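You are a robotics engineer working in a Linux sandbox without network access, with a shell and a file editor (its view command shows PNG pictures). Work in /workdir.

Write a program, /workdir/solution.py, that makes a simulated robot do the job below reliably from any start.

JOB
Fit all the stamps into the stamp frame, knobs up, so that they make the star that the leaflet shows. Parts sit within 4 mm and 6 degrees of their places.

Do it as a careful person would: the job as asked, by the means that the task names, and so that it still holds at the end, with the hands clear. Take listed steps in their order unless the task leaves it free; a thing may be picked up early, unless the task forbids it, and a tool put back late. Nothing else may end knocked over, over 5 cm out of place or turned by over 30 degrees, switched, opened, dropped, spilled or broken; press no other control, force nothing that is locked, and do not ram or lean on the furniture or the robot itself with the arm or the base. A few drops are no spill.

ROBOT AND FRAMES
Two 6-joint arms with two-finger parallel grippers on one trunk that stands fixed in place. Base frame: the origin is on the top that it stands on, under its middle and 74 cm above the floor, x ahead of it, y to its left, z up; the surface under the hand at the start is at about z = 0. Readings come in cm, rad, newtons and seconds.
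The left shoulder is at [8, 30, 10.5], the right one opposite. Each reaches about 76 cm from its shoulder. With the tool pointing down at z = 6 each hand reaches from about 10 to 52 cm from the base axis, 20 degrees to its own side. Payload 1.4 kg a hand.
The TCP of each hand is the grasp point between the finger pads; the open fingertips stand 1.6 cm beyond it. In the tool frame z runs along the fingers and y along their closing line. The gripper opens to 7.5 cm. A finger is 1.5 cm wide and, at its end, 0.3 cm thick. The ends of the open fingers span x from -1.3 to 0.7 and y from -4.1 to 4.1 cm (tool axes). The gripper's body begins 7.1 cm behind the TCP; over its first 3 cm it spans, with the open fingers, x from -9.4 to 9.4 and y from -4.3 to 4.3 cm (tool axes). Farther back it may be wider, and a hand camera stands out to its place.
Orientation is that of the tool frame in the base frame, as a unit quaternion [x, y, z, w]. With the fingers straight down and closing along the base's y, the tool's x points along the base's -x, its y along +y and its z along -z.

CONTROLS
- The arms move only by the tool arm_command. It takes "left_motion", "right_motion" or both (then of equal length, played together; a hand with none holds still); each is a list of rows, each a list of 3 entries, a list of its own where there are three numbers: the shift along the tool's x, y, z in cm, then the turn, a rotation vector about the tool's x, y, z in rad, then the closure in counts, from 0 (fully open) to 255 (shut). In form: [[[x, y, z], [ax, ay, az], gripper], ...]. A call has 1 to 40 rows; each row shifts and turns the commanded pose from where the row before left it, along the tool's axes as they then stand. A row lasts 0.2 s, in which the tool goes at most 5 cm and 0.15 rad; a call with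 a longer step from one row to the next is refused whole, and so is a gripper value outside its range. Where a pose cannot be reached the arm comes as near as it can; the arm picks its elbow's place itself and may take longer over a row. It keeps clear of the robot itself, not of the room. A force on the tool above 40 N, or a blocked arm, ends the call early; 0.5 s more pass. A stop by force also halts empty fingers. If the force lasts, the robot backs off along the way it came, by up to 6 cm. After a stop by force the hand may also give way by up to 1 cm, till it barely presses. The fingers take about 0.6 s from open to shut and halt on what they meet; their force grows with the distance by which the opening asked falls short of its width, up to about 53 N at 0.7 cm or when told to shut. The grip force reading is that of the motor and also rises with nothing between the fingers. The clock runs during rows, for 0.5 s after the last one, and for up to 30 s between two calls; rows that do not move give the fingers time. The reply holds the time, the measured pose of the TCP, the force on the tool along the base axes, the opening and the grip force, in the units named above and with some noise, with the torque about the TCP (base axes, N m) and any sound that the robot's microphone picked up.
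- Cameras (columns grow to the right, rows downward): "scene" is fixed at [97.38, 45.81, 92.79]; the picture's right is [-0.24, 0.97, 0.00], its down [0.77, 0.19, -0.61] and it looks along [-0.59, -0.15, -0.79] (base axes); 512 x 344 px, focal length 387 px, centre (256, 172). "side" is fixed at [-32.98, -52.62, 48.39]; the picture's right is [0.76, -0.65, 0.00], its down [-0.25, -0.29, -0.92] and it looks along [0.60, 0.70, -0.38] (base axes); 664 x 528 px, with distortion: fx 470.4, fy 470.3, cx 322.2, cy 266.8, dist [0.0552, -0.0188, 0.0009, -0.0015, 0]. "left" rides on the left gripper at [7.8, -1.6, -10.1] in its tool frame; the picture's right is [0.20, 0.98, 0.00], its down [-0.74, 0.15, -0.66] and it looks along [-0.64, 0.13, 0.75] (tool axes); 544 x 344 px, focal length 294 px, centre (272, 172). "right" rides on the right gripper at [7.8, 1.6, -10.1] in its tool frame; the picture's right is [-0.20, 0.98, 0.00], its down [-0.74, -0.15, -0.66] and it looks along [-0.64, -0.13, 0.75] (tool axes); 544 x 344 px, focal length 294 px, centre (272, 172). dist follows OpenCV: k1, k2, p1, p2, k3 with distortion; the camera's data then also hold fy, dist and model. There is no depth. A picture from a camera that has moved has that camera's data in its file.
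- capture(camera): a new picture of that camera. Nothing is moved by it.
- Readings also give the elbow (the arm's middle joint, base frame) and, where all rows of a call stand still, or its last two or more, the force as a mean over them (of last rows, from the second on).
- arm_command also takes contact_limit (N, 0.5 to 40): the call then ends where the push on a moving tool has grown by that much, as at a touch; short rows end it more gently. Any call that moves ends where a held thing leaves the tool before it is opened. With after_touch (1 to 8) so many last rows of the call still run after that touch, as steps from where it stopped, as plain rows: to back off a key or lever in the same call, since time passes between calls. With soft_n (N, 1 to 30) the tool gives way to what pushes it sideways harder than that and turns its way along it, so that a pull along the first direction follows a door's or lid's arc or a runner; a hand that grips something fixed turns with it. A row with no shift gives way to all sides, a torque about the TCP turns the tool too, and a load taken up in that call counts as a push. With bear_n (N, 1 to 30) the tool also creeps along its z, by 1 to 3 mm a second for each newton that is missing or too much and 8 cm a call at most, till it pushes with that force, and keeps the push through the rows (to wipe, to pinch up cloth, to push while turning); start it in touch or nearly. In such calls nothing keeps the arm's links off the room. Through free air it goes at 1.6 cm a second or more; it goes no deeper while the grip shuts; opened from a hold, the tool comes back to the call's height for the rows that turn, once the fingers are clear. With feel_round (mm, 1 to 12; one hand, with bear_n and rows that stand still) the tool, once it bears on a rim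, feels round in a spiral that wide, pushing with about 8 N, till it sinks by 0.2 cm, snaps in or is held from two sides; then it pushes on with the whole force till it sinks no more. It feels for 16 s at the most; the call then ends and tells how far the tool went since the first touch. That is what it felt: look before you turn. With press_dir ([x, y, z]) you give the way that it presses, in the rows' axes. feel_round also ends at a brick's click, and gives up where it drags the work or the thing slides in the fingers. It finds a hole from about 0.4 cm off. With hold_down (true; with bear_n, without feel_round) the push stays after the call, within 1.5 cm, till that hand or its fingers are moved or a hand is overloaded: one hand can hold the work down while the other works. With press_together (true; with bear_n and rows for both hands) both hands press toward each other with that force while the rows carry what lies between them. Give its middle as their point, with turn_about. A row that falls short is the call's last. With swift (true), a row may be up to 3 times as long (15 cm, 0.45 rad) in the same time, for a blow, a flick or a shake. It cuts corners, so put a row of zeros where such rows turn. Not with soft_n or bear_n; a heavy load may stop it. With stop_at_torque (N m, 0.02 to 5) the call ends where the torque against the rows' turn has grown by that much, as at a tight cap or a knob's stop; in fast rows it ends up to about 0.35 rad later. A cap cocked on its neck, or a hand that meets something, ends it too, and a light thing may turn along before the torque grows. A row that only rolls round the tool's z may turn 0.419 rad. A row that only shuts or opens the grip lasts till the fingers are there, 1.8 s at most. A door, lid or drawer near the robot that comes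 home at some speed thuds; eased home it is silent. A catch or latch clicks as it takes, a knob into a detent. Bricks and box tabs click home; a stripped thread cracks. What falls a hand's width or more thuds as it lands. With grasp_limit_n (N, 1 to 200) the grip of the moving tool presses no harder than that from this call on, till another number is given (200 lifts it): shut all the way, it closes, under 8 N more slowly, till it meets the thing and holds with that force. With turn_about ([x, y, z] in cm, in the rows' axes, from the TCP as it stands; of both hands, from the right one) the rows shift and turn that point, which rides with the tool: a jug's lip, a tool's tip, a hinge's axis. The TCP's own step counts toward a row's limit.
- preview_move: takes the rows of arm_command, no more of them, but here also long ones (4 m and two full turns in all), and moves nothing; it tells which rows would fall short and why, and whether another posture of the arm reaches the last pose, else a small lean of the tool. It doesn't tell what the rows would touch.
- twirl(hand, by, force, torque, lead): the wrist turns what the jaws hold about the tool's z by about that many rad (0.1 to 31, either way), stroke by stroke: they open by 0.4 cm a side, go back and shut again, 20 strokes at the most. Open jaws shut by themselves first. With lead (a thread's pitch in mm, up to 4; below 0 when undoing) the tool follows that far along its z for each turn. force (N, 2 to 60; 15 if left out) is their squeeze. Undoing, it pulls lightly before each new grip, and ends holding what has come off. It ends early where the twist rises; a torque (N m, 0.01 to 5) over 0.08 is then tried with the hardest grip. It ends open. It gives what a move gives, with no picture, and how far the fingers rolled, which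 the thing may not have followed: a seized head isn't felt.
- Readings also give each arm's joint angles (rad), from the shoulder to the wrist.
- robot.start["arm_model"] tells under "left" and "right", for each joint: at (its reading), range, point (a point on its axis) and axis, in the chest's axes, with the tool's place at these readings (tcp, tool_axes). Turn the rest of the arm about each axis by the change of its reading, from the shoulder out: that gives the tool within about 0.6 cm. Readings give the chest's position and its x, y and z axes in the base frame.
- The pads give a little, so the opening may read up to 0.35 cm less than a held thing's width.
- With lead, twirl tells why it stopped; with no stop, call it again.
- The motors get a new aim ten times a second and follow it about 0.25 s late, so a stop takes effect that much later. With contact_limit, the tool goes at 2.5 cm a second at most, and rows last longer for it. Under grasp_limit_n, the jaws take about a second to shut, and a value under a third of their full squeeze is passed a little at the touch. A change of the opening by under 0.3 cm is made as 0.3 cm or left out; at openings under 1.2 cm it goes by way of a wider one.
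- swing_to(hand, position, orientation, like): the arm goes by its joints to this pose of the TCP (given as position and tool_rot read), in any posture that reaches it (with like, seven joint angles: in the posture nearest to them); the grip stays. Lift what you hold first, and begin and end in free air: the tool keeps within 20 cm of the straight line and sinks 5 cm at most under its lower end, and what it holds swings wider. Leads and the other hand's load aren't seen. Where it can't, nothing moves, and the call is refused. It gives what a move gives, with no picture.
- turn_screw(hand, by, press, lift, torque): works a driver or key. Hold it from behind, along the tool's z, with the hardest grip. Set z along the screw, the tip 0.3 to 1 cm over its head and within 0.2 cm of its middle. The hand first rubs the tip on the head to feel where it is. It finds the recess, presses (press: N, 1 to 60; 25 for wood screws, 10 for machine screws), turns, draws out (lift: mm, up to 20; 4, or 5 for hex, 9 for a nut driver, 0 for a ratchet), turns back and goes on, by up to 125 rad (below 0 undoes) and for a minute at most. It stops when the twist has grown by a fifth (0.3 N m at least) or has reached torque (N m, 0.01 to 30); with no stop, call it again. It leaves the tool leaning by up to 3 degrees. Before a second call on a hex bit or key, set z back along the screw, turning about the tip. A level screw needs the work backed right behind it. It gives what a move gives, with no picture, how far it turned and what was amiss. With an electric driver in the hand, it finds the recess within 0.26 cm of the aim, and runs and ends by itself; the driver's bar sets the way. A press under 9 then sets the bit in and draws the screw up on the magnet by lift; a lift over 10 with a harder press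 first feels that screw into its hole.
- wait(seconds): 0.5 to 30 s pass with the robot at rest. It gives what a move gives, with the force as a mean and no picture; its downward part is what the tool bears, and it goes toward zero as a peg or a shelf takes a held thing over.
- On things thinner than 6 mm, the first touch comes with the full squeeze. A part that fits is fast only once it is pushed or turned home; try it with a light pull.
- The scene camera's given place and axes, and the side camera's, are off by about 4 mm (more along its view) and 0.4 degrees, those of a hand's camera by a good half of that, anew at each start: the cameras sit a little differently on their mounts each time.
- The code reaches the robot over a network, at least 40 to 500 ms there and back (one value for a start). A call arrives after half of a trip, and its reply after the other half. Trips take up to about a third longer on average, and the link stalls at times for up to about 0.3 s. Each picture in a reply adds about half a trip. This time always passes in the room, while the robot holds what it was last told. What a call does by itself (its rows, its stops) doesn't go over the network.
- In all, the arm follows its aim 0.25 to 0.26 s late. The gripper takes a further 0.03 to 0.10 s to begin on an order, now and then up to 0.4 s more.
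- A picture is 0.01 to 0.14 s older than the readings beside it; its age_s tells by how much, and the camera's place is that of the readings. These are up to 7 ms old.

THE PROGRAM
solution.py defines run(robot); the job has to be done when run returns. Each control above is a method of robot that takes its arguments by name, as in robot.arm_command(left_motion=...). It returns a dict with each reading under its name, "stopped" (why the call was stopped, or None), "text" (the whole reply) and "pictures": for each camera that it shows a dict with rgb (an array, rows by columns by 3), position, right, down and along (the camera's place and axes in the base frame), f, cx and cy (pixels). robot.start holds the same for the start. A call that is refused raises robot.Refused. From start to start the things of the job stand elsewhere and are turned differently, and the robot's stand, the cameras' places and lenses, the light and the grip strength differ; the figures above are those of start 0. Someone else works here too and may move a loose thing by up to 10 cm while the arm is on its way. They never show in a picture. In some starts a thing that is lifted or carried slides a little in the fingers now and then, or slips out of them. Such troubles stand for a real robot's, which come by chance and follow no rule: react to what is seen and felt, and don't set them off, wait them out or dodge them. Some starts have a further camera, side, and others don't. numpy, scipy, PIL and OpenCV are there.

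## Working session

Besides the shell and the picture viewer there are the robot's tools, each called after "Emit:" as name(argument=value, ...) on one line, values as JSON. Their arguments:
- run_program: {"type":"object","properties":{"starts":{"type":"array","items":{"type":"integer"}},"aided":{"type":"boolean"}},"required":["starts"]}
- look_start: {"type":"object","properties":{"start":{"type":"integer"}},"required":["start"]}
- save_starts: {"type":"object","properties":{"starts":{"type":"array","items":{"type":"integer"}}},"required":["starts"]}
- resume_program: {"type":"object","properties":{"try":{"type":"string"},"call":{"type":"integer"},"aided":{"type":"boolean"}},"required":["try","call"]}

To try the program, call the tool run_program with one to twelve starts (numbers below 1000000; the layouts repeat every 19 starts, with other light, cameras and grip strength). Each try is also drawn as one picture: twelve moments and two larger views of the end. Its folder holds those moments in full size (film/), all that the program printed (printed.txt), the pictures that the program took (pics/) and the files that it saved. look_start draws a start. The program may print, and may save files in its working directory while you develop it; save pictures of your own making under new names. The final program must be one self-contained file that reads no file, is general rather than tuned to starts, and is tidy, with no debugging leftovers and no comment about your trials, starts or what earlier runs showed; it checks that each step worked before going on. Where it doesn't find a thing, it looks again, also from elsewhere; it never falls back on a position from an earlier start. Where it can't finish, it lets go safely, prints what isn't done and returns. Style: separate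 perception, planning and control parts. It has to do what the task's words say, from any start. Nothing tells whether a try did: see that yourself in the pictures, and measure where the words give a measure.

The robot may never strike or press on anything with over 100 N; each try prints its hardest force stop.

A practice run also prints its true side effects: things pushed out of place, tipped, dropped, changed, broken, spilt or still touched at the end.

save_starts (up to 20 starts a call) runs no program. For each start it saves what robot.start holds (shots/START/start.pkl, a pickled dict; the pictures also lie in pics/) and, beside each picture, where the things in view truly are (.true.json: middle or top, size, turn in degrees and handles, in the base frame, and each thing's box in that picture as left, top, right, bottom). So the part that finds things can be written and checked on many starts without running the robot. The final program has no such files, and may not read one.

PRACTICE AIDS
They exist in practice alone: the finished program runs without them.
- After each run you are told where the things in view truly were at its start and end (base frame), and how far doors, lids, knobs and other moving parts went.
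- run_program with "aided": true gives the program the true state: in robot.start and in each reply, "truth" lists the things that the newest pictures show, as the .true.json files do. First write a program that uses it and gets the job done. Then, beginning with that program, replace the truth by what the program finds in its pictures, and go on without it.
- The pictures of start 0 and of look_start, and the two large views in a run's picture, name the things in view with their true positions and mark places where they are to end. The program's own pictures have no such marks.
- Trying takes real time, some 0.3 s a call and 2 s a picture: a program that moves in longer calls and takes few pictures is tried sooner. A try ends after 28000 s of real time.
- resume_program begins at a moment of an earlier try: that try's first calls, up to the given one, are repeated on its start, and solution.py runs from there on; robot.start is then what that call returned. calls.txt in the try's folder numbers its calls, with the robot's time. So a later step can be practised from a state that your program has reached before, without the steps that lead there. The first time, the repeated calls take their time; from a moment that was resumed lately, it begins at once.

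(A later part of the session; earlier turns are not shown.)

View /workdir/v/scenes0.png

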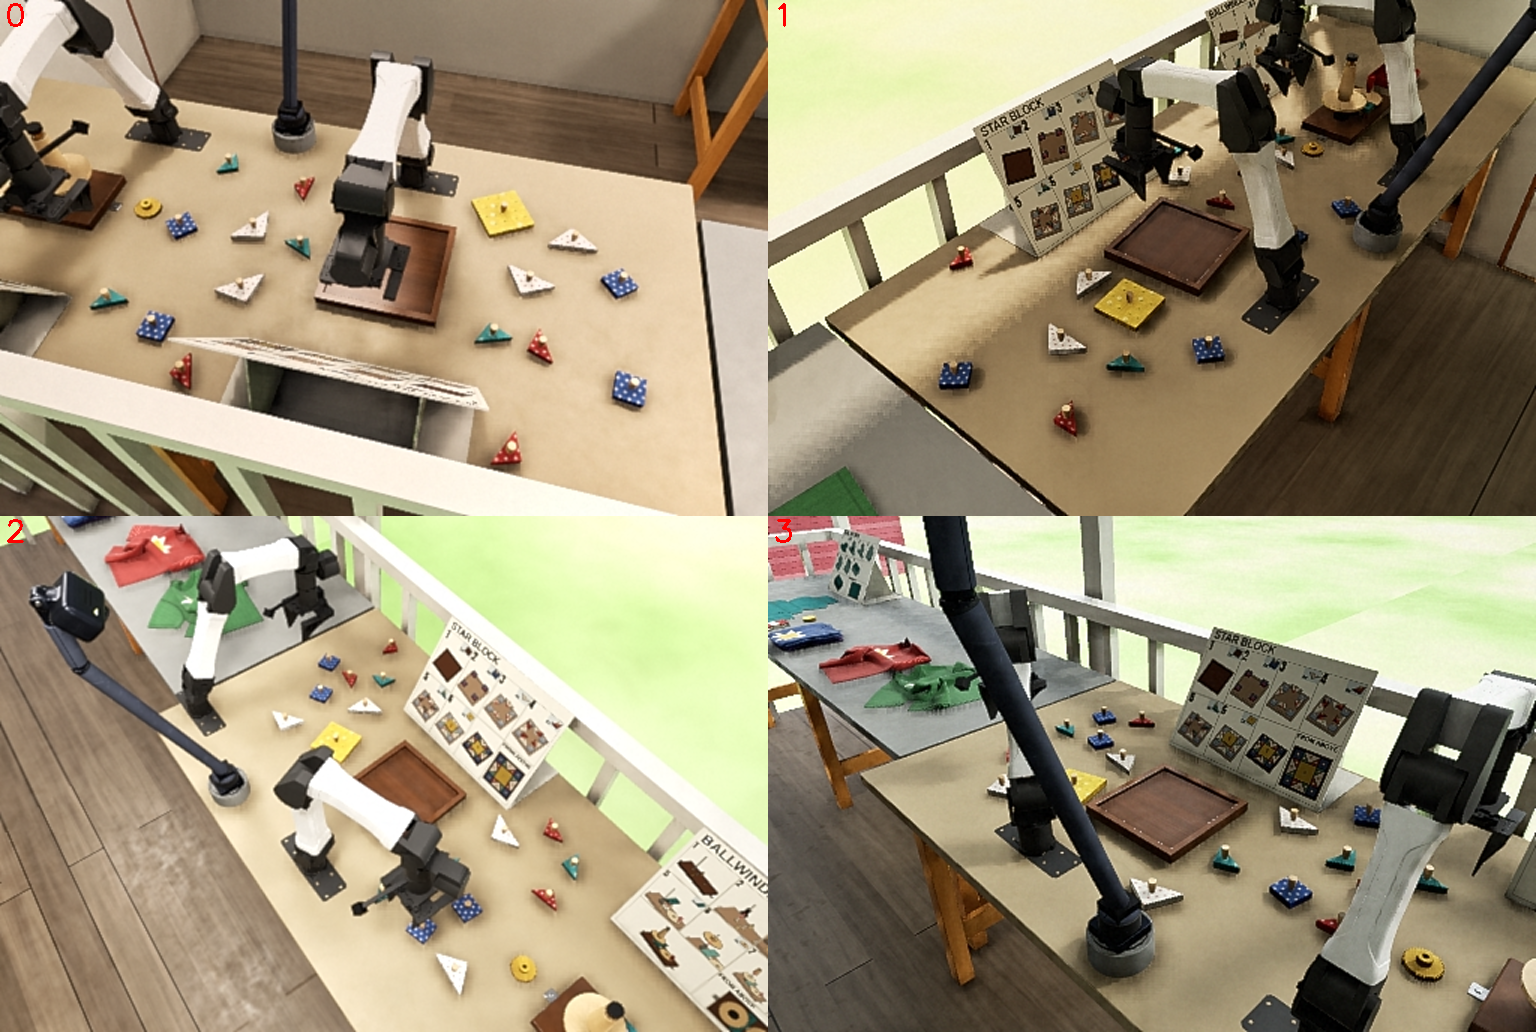

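View /workdir/v/scenes1.png

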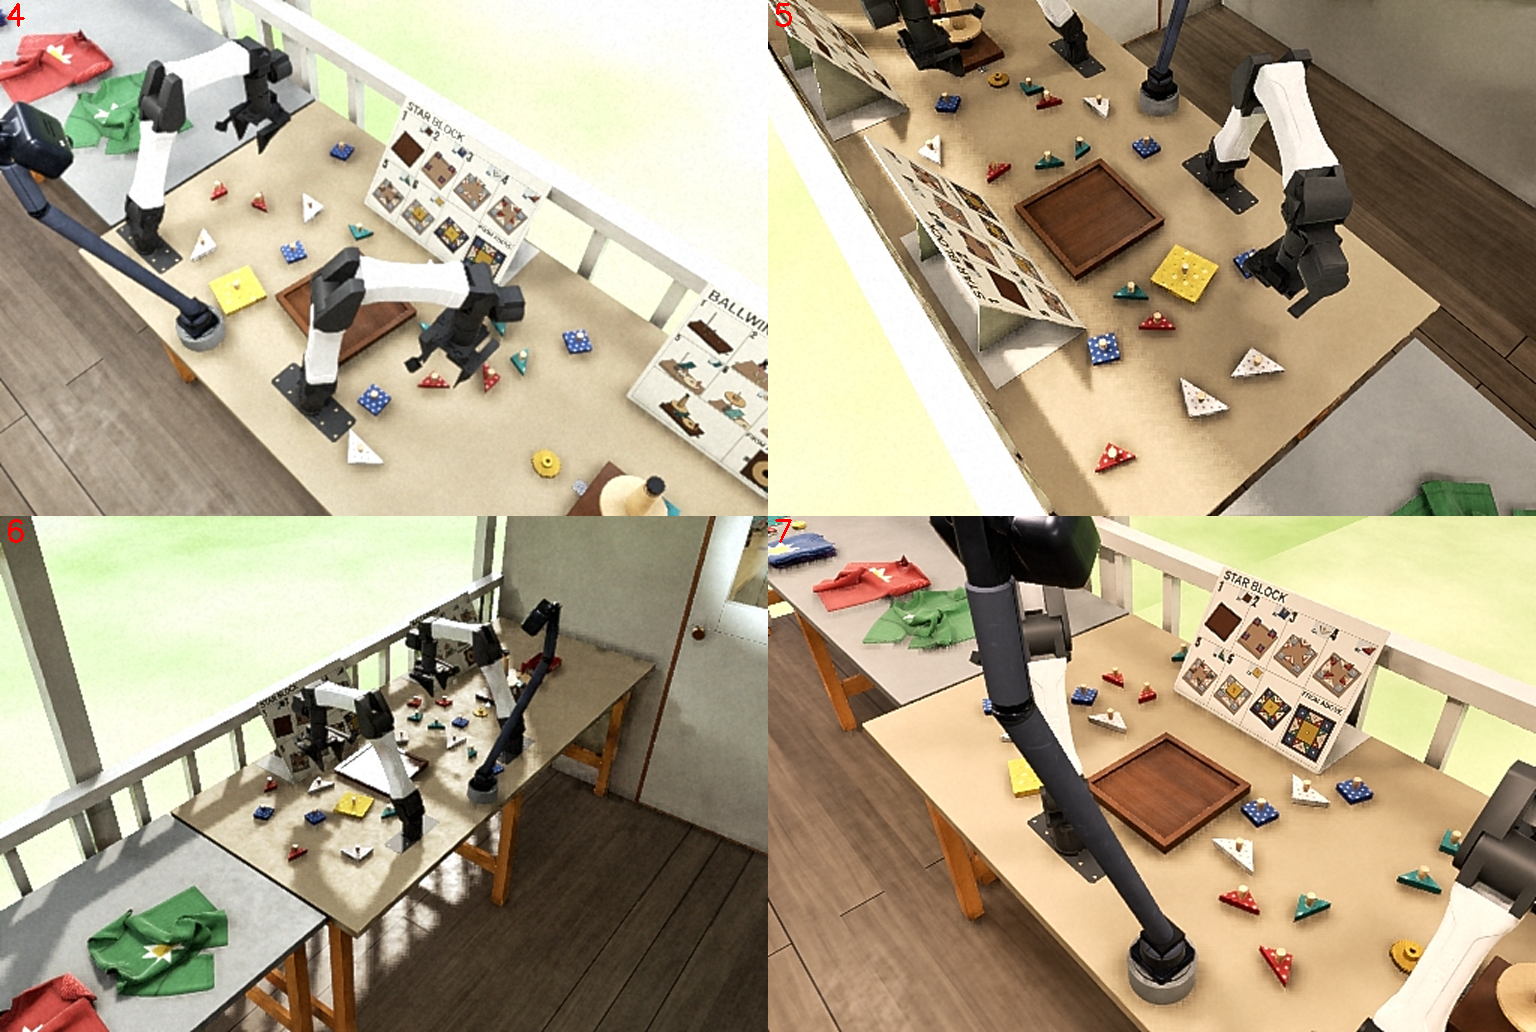

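View /workdir/v/scenes2.png

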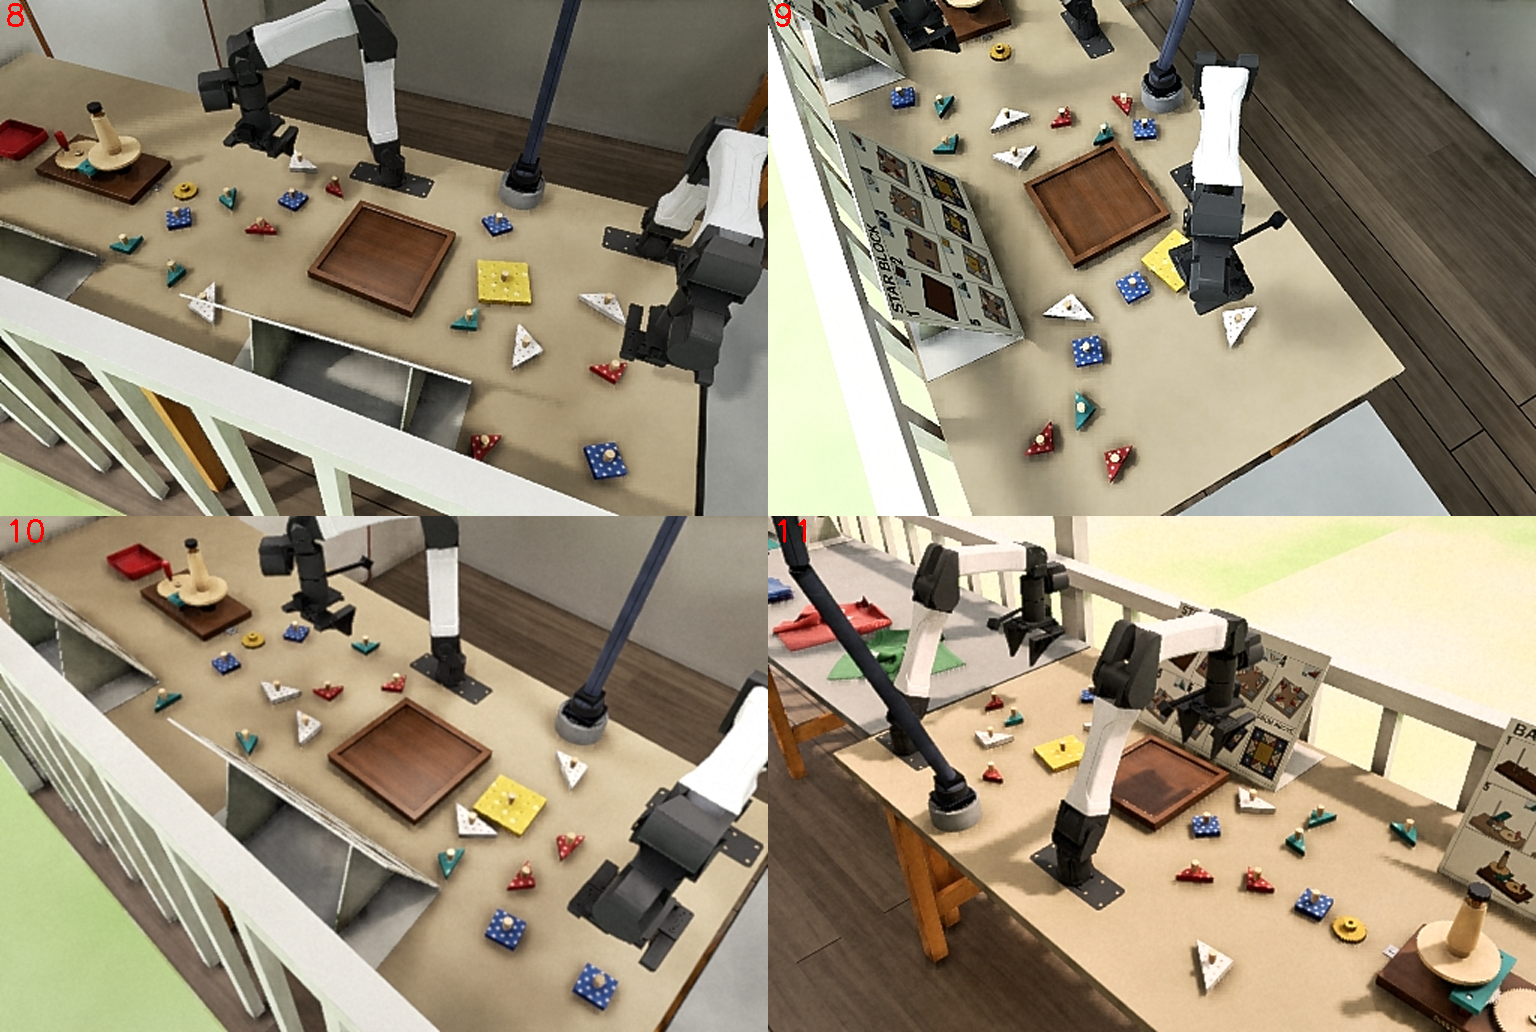

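View /workdir/v/scenes3.png

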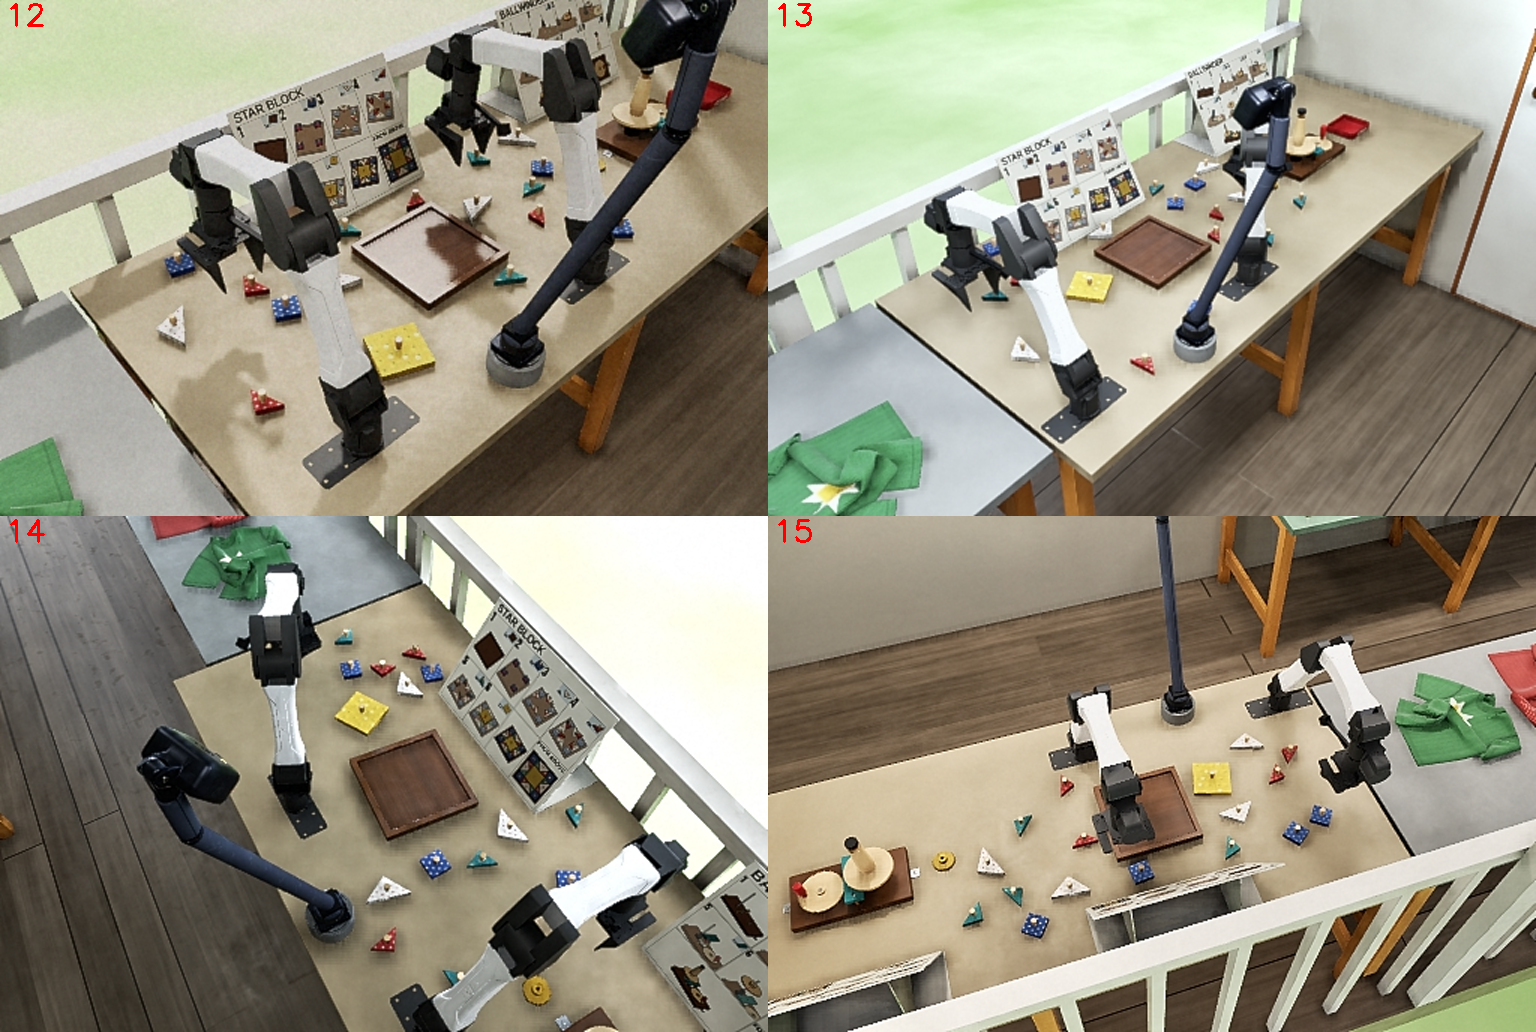

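View /workdir/v/scenes4.png

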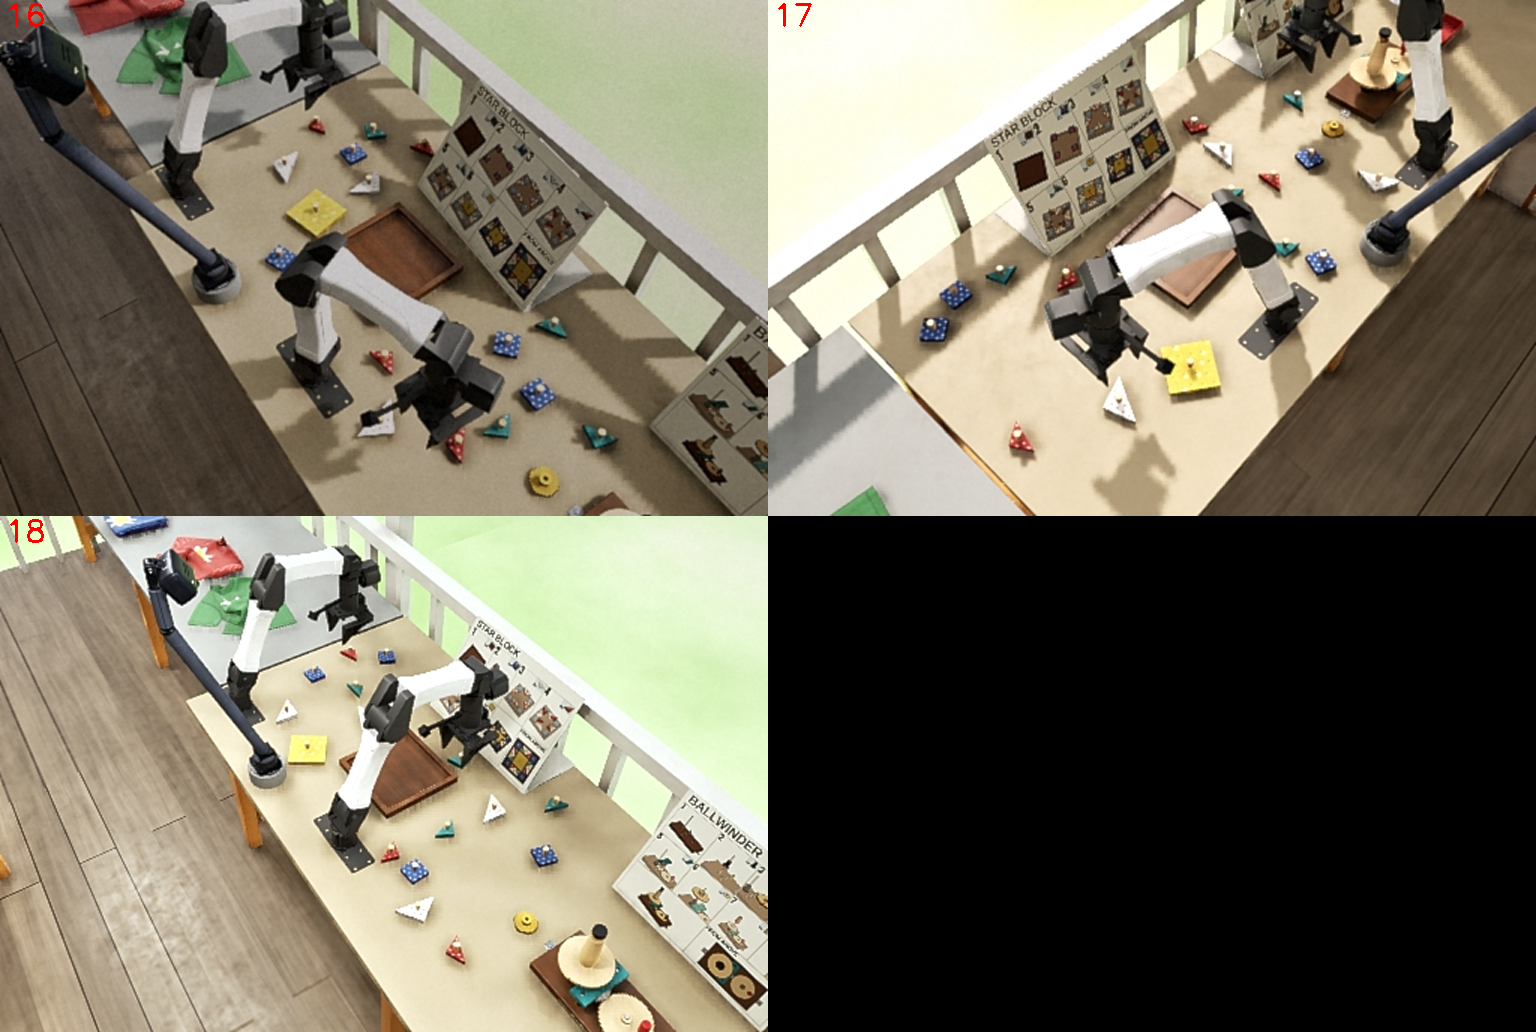

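```bash
cd /workdir; python3 -c "
import json,glob,pickle,numpy as np
for i in range(19):
    T={}
    for f in glob.glob(f'shots/{i}/pics/*.true.json'):
        for t in json.load(open(f))['things']:
            T[(t['name'],tuple(t['centre']))]=t
    s=pickle.load(open(f'shots/{i}/start.pkl','rb'))
    fr=[t for t in T.values() if 'frame' in t['name']]
    print(i,len(T),[(f['centre'],f['yaw'],f['size']) for f in fr], s['left_position'],s['right_position'])
    sh=np.array([6,30 if fr[0]['centre'][1]>0 else -30])
    out=[]
    for t in T.values():
        if 'frame' in t['name']: continue
        c=np.array(t['centre'][:2]); d=c-sh
        out.append((round(np.hypot(*d)),round(np.degrees(np.arctan2(d[1],d[0])))))
    print('    ',sorted(out,key=lambda a:a[1]), set(t['name'] for t in T.values())-{'stamp frame','small square stamp','small triangle stamp','large triangle stamp'})
"
python3 -c "
import pickle, numpy as np, cv2
ims=[]
for i in range(19):
    s=pickle.load(open(f'shots/{i}/start.pkl','rb'))
    im=s['pictures']['side']['rgb'][...,::-1].copy()
    cv2.putText(im,str(i),(5,25),0,1,(0,0,255),2)
    ims.append(im)
ims+= [ims[0]*0]*5
for k in range(4):
    a=ims[6*k:6*k+6]
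    cv2.imwrite(f'v/sides{k}.png',np.vstack([np.hstack(a[:3]),np.hstack(a[3:])]))
ims=[]
for i in range(19):
    s=pickle.load(open(f'shots/{i}/start.pkl','rb'))
    for c in ('left','right'):
        im=s['pictures'][c]['rgb'][...,::-1].copy()
        cv2.putText(im,str(i)+c,(5,25),0,1,(0,0,255),2)
        ims.append(im)
ims+= [ims[0]*0]*10
for k in range(4):
    a=ims[12*k:12*k+12]
    cv2.imwrite(f'v/hands{k}.png',np.vstack([np.hstack(a[j*3:j*3+3]) for j in range(4)]))
"
```

```text
0 16 [([31.3, 30.4, 1.3], -90.0, [23.2, 23.2, 2.5])] [39.79, 29.54, 12.19] [39.44, -29.52, 12.57]
     [(42, -81), (23, -66), (51, -59), (37, -50), (62, -37), (32, -35), (46, -33), (62, -26), (62, 25), (44, 31), (48, 42), (62, 49), (36, 49), (49, 67), (37, 74)] set()
1 16 [([32.0, 30.3, 1.3], -83.0, [23.2, 23.2, 2.5])] [39.21, 29.53, 12.82] [39.84, -29.52, 12.87]
     [(35, -84), (20, -66), (52, -60), (63, -59), (47, -48), (32, -33), (59, -30), (46, -27), (68, 29), (40, 32), (45, 56), (64, 58), (36, 71), (49, 76), (21, 82)] set()
2 16 [([35.0, -27.4, 1.3], -85.0, [23.2, 23.2, 2.5])] [39.73, 29.57, 12.21] [13.38, -54.88, 12.48]
     [(41, -74), (30, -69), (17, -61), (38, -54), (54, -47), (33, -40), (60, -28), (46, -27), (62, 38), (51, 40), (76, 40), (59, 48), (66, 53), (54, 55), (44, 68)] set()
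3 16 [([30.8, 20.0, 1.3], -89.0, [23.2, 23.2, 2.5])] [18.94, 62.88, 11.96] [39.73, -29.58, 12.4]
     [(26, -80), (55, -70), (47, -62), (60, -59), (70, -54), (56, -50), (49, -39), (65, -38), (34, 18), (53, 24), (41, 33), (54, 36), (45, 46), (37, 66), (22, 77)] set()
4 16 [([26.9, -18.3, 1.3], -98.0, [23.2, 23.2, 2.5])] [39.8, 29.52, 11.96] [24.37, -49.12, 12.34]
     [(15, -97), (13, -47), (26, -40), (37, -38), (47, -35), (59, -32), (29, -14), (40, 4), (47, 33), (74, 41), (53, 47), (39, 54), (57, 60), (66, 70), (50, 79)] set()
5 16 [([35.9, 21.0, 1.3], -179.0, [23.2, 23.2, 2.5])] [19.04, 62.85, 11.86] [39.67, -29.62, 12.45]
     [(38, -80), (58, -73), (20, -69), (49, -69), (73, -58), (35, -54), (69, -45), (51, -39), (37, 20), (49, 22), (41, 31), (66, 33), (53, 44), (45, 56), (24, 63)] set()
6 16 [([34.4, 10.4, 1.3], -87.0, [23.2, 23.2, 2.5])] [39.85, 29.55, 11.29] [39.88, -29.56, 12.42]
     [(44, -92), (48, -77), (67, -68), (53, -68), (80, -61), (61, -61), (79, -53), (52, -49), (10, -10), (39, 2), (53, 13), (31, 27), (48, 29), (36, 58), (20, 74)] set()
7 16 [([27.2, 28.3, 1.3], -89.0, [23.2, 23.2, 2.5])] [19.02, 62.8, 11.89] [39.67, -29.6, 12.46]
     [(41, -81), (32, -70), (43, -64), (59, -53), (30, -48), (35, -31), (55, -29), (44, -28), (68, 30), (48, 33), (37, 39), (52, 43), (45, 50), (33, 71), (47, 75)] set()
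8 16 [([30.2, -22.2, 1.3], -94.0, [23.2, 23.2, 2.5])] [39.71, 29.57, 12.58] [18.34, -53.19, 12.42]
     [(23, -78), (37, -56), (50, -51), (13, -50), (24, -48), (34, -35), (55, -35), (53, -22), (69, 35), (43, 40), (76, 48), (54, 49), (64, 59), (56, 70), (28, 77)] set()
9 16 [([27.5, 20.2, 1.3], -87.0, [23.2, 23.2, 2.5])] [16.1, 54.11, 12.66] [39.7, -29.5, 12.47]
     [(23, -83), (32, -82), (29, -65), (40, -62), (51, -55), (77, -50), (43, -42), (61, -42), (38, 15), (27, 27), (42, 28), (60, 30), (53, 33), (58, 45), (29, 70)] set()
10 16 [([31.3, -19.6, 1.3], -90.0, [23.2, 23.2, 2.5])] [39.65, 29.51, 12.77] [20.13, -52.16, 12.45]
     [(23, -76), (40, -69), (52, -51), (39, -36), (28, -36), (13, -35), (49, -20), (35, -18), (50, 40), (43, 44), (63, 48), (53, 52), (73, 57), (51, 65), (36, 82)] set()
11 16 [([35.6, -20.3, 1.3], -89.0, [23.2, 23.2, 2.5])] [39.84, 29.53, 12.03] [39.71, -29.58, 12.36]
     [(32, -87), (43, -57), (22, -52), (34, -50), (43, -35), (50, -29), (28, -18), (39, -15), (68, 33), (51, 42), (65, 46), (58, 66), (68, 68), (50, 73), (37, 77)] set()
12 16 [([31.3, -9.6, 1.3], -90.0, [23.2, 23.2, 2.5])] [39.42, 29.6, 12.79] [39.59, -29.57, 12.97]
     [(17, -76), (37, -36), (52, -33), (19, -22), (46, -18), (31, 3), (43, 14), (51, 35), (84, 47), (51, 52), (67, 52), (61, 59), (83, 59), (17, 60), (69, 76)] set()
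13 16 [([32.2, -21.4, 1.3], -89.0, [23.2, 23.2, 2.5])] [39.63, 29.55, 12.1] [19.35, -52.76, 12.39]
     [(42, -78), (18, -69), (40, -52), (59, -40), (31, -38), (49, -34), (20, -30), (40, -21), (44, 14), (71, 31), (60, 43), (66, 50), (63, 69), (19, 86), (44, 92)] set()
14 16 [([32.1, 20.3, 1.3], -96.0, [23.2, 23.2, 2.5])] [18.99, 62.83, 11.46] [39.85, -29.6, 12.37]
     [(39, -88), (54, -78), (31, -76), (63, -61), (36, -57), (46, -51), (64, -48), (49, -39), (52, 20), (43, 23), (54, 28), (47, 35), (42, 45), (54, 51), (38, 69)] set()
15 16 [([31.3, -19.6, 1.3], -90.0, [23.2, 23.2, 2.5])] [39.81, 29.5, 11.05] [39.69, -29.55, 12.44]
     [(43, -50), (56, -45), (13, -43), (48, -37), (53, -28), (42, -20), (30, -14), (42, 5), (49, 33), (48, 45), (63, 46), (68, 53), (53, 63), (59, 71), (46, 76)] set()
16 16 [([34.2, -16.7, 1.3], -88.0, [23.2, 23.2, 2.5])] [39.72, 29.6, 12.71] [13.01, -54.85, 12.42]
     [(18, -74), (33, -63), (57, -48), (45, -42), (28, -38), (14, -28), (40, -27), (50, -25), (65, 34), (50, 42), (69, 45), (60, 49), (71, 57), (57, 66), (29, 73)] set()
17 16 [([33.6, 30.1, 1.3], -87.0, [23.2, 23.2, 2.5])] [18.9, 62.89, 11.94] [39.69, -29.54, 12.49]
     [(17, -84), (45, -84), (46, -62), (19, -56), (37, -49), (48, -37), (33, -34), (58, -32), (47, 30), (60, 31), (68, 38), (71, 45), (32, 46), (56, 69), (39, 72)] set()
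18 16 [([29.9, -18.6, 1.3], -89.0, [23.2, 23.2, 2.5])] [39.66, 29.59, 12.74] [39.66, -29.58, 12.43]
     [(28, -83), (41, -81), (20, -63), (12, -54), (50, -39), (56, -23), (40, -20), (42, 8), (58, 45), (73, 48), (44, 50), (56, 56), (73, 58), (65, 67), (49, 78)] set()
```

View /workdir/v/hands0.png

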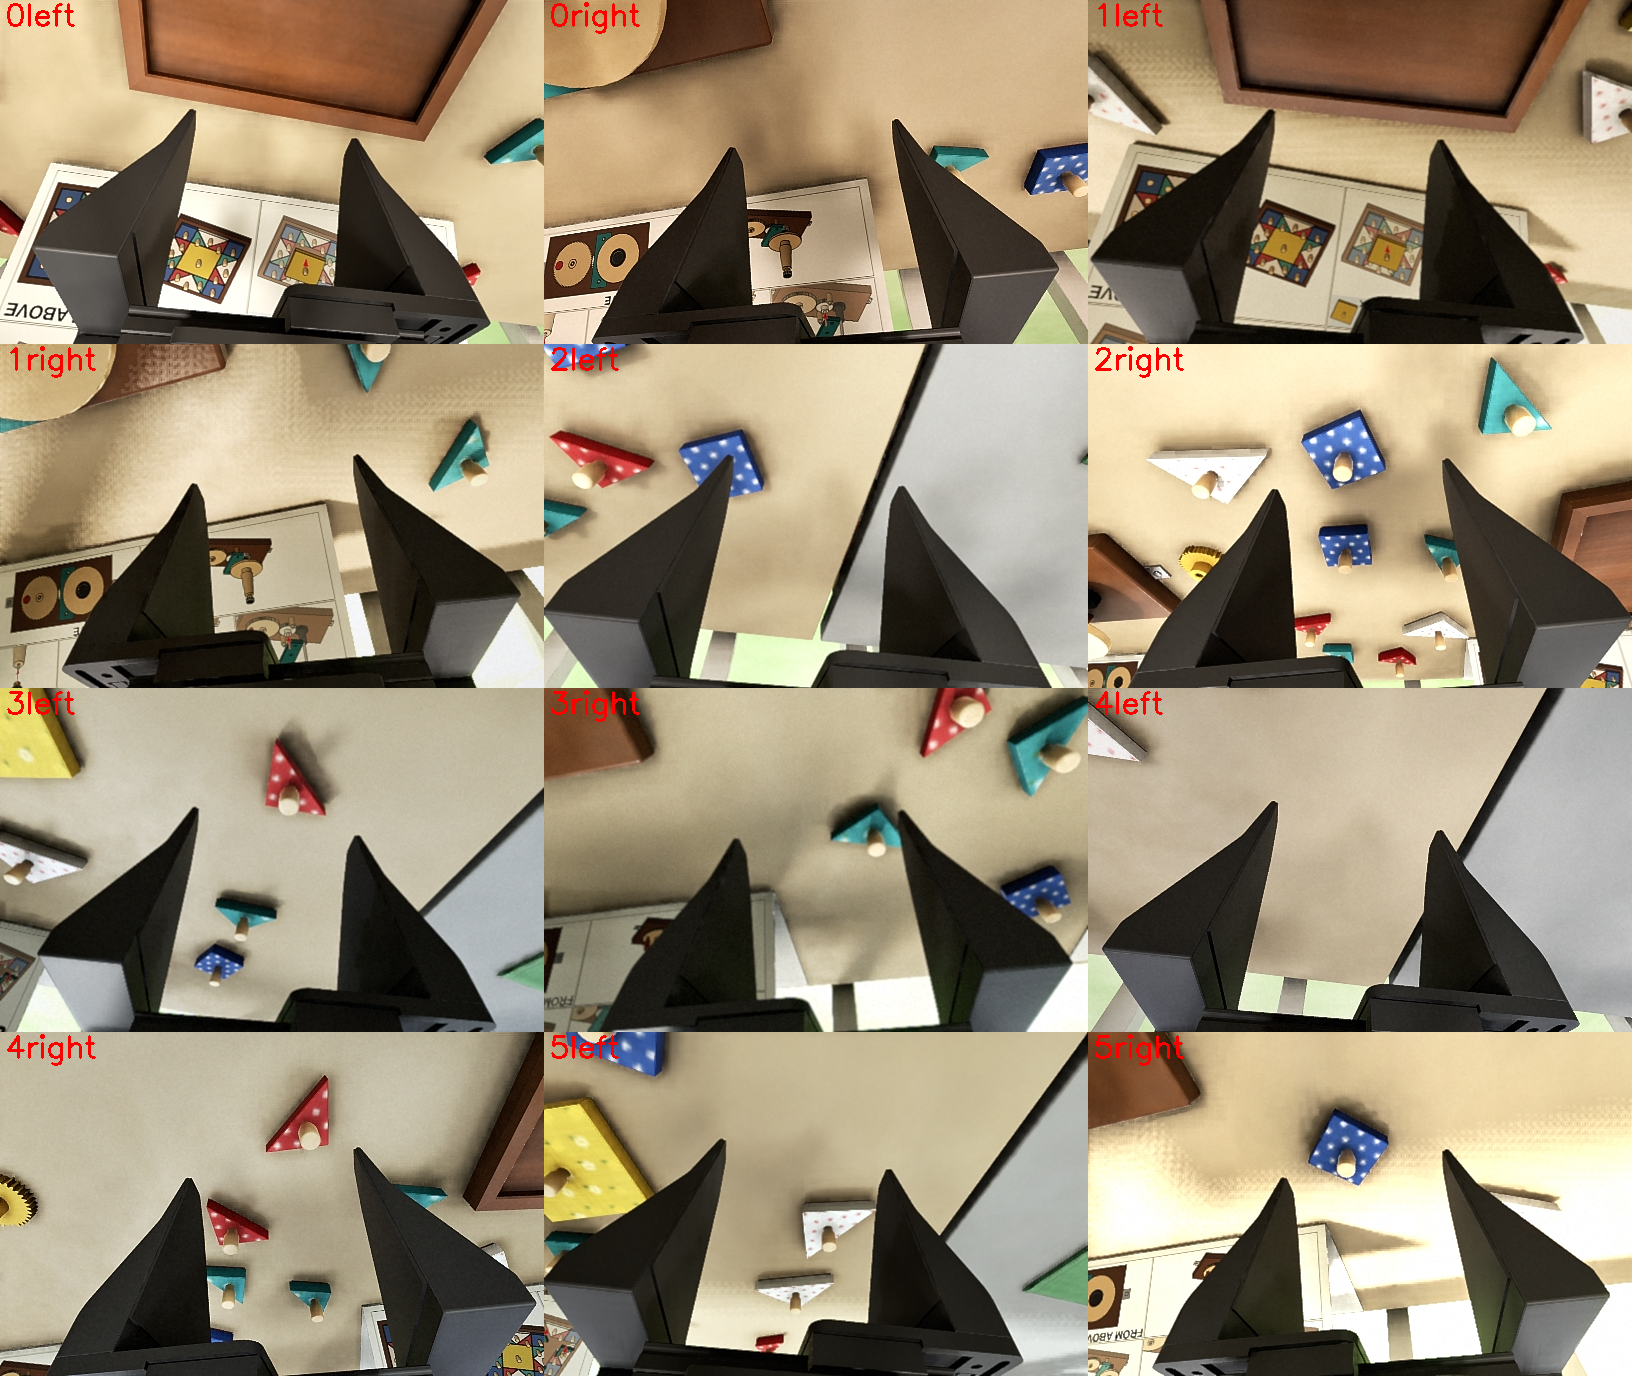

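View /workdir/v/sides0.png

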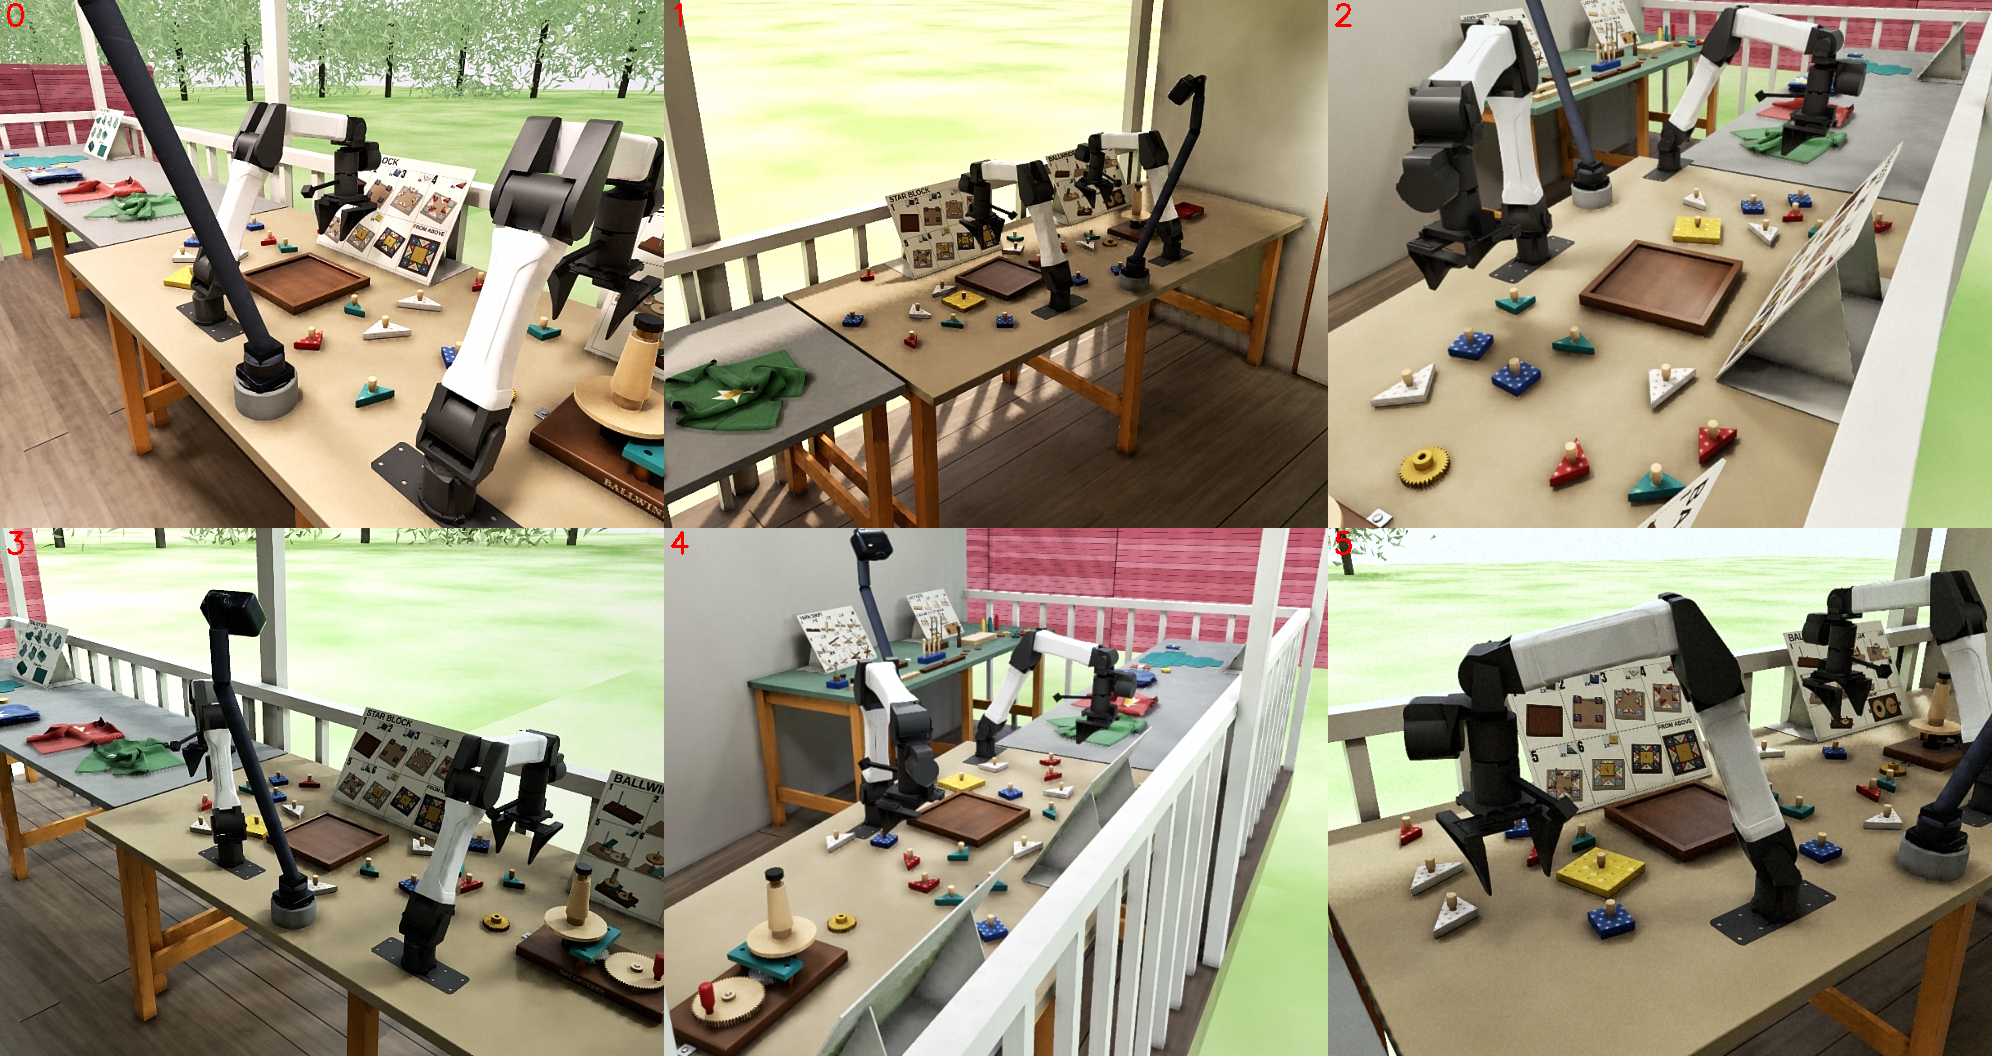

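Emit:
look_start(start=7)

```text
t: 0.0
left_position: [19.02, 62.8, 11.89]
left_tool_rot: [-0.002, 1.0, 0.005, 0.0]
left_wrist_force: [0.1, -0.2, 0.6]
left_torque: [0.02, -0.02, 0.0]
left_grip_width: 7.5
left_grip_force: 0.0
left_joint angles: [-1.08, 0.379, 0.0, 1.398, 1.358, 1.576, -1.077]
left_elbow: [11.48, 40.4, 34.99]
right_position: [39.67, -29.6, 12.46]
right_tool_rot: [0.002, 1.0, 0.003, -0.009]
right_wrist_force: [-0.6, -0.3, -0.5]
right_torque: [0.05, 0.01, -0.03]
right_grip_width: 7.5
right_grip_force: 0.0
right_joint angles: [0.007, 0.445, 0.0, 1.285, 1.429, 1.564, 0.01]
right_elbow: [19.29, -29.89, 34.3]
chest position: [0.01, -0.01, 10.48]
chest axes: [[1.0, 0.0, 0.0], [0.0, 1.0, 0.0], [0.0, 0.0, 1.0]]
pictures: runs/002_start7/pics/000_scene.png, runs/002_start7/pics/000_right.png, runs/002_start7/pics/000_left.png, runs/002_start7/pics/000_side.png
```

```bash
cd /workdir; python3 -c "
import pickle, numpy as np, cv2
ims=[]
for i in range(19):
    s=pickle.load(open(f'shots/{i}/start.pkl','rb'))
    im=s['pictures']['side']['rgb'][...,::-1].copy()
s=pickle.load(open(f'shots/7/start.pkl','rb'))
im=s['pictures']['scene']['rgb'][...,::-1]
a=cv2.resize(im[25:180,265:420],None,fx=6,fy=6,interpolation=cv2.INTER_CUBIC)
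s=pickle.load(open(f'shots/0/start.pkl','rb'))
im=s['pictures']['left']['rgb'][...,::-1]
b=cv2.resize(im[150:344,0:400][::-1,::-1],None,fx=3,fy=3,interpolation=cv2.INTER_CUBIC)
cv2.imwrite('v/a.png',a);cv2.imwrite('v/b.png',b)
"
```

```text
(no output)
```

View /workdir/v/a.png

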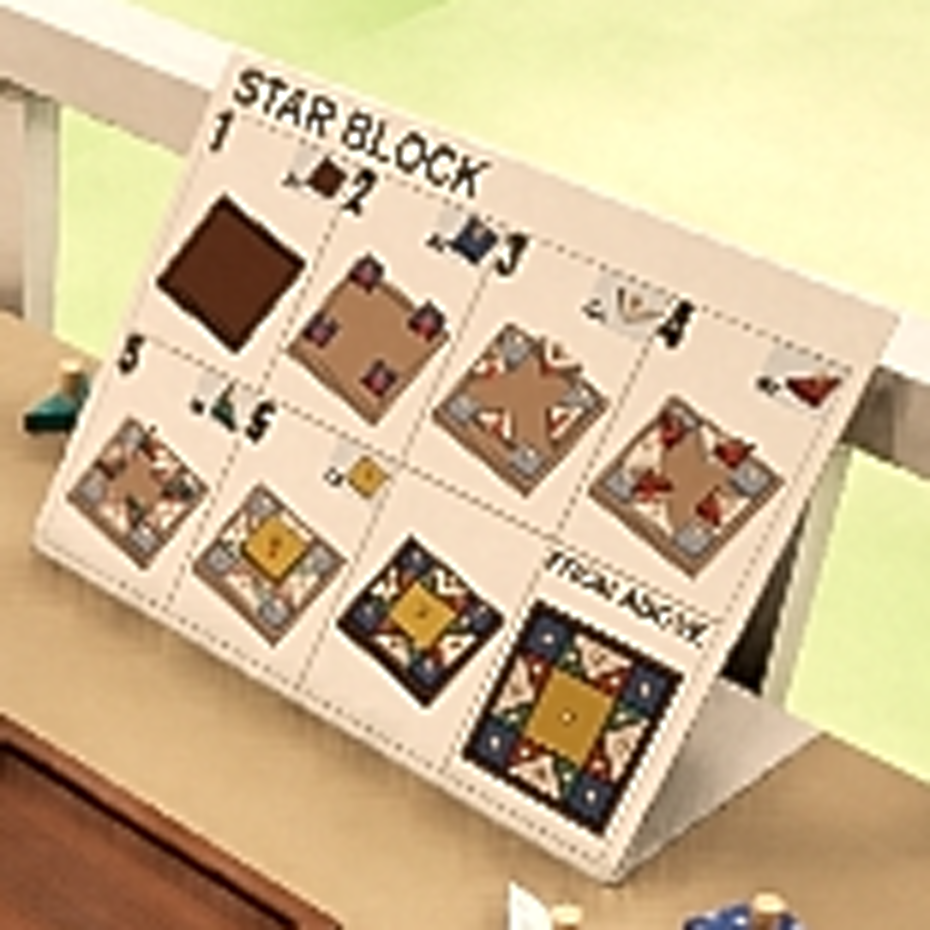

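View /workdir/runs/002_start7/pics/000_scene.png

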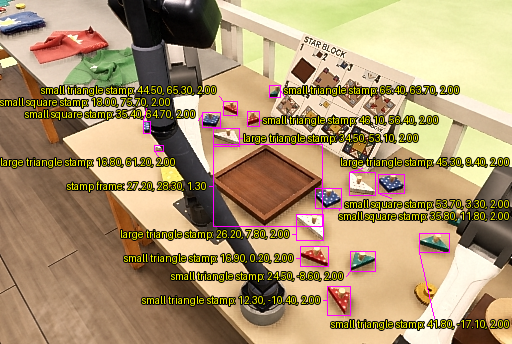

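```bash
cd /workdir; cat > common.py <<'E'
import pickle, json, glob, numpy as np, cv2
def start(i): return pickle.load(open(f'/workdir/shots/{i}/start.pkl','rb'))
def truth(i):
    T={}
    for f in glob.glob(f'/workdir/shots/{i}/pics/*.true.json'):
        for t in json.load(open(f))['things']:
            T[(t['name'],tuple(t['centre']))]=t
    return list(T.values())
def project(p,X):
    X=np.asarray(X,float); d=X-p['position']
    z=d@p['along']; x=d@p['right']/z; y=d@p['down']/z
    if 'dist' in p:
        k1,k2,p1,p2,k3=p['dist']; r2=x*x+y*y; s=1+k1*r2+k2*r2*r2+k3*r2**3
        x,y=x*s+2*p1*x*y+p2*(r2+2*x*x), y*s+p1*(r2+2*y*y)+2*p2*x*y
    return np.stack([p['cx']+p['f']*x,p['cy']+p.get('fy',p['f'])*y],-1)
def ortho(p,x0,x1,y0,y1,z,res):
    xs=np.arange(x1,x0,-res); ys=np.arange(y1,y0,-res)
    X,Y=np.meshgrid(xs,ys,indexing='ij')
    uv=project(p,np.stack([X,Y,X*0+z],-1)).astype(np.float32)
    return cv2.remap(p['rgb'],uv[...,0],uv[...,1],cv2.INTER_CUBIC)
E
python3 -c "
from common import *
ims=[]
for i in range(19):
    s=start(i); fr=[t for t in truth(i) if 'frame' in t['name']][0]
    c=np.array(fr['centre'])
    for cam in ('scene','side'):
        p=s['pictures'][cam]
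        # leaning plane behind frame
        u=np.linspace(25,-25,330); v=np.linspace(32,-3,230)
        V,U=np.meshgrid(v,u,indexing='ij')
        X=np.stack([c[0]+18+V*0.5,c[1]+U,V*0.866],-1)
        uv=project(p,X).astype(np.float32)
        im=cv2.remap(p['rgb'],uv[...,0],uv[...,1],cv2.INTER_CUBIC)[...,::-1].copy()
        cv2.putText(im,str(i)+cam,(5,20),0,0.6,(0,0,255),2)
        if p['position'][0]<30: ims.append(im)
print(len(ims))
ims+=[ims[0]*0]*10
cv2.imwrite('v/a.png',np.vstack([np.hstack(ims[j*6:j*6+6]) for j in range(5)]))
"
```

```text
26
```

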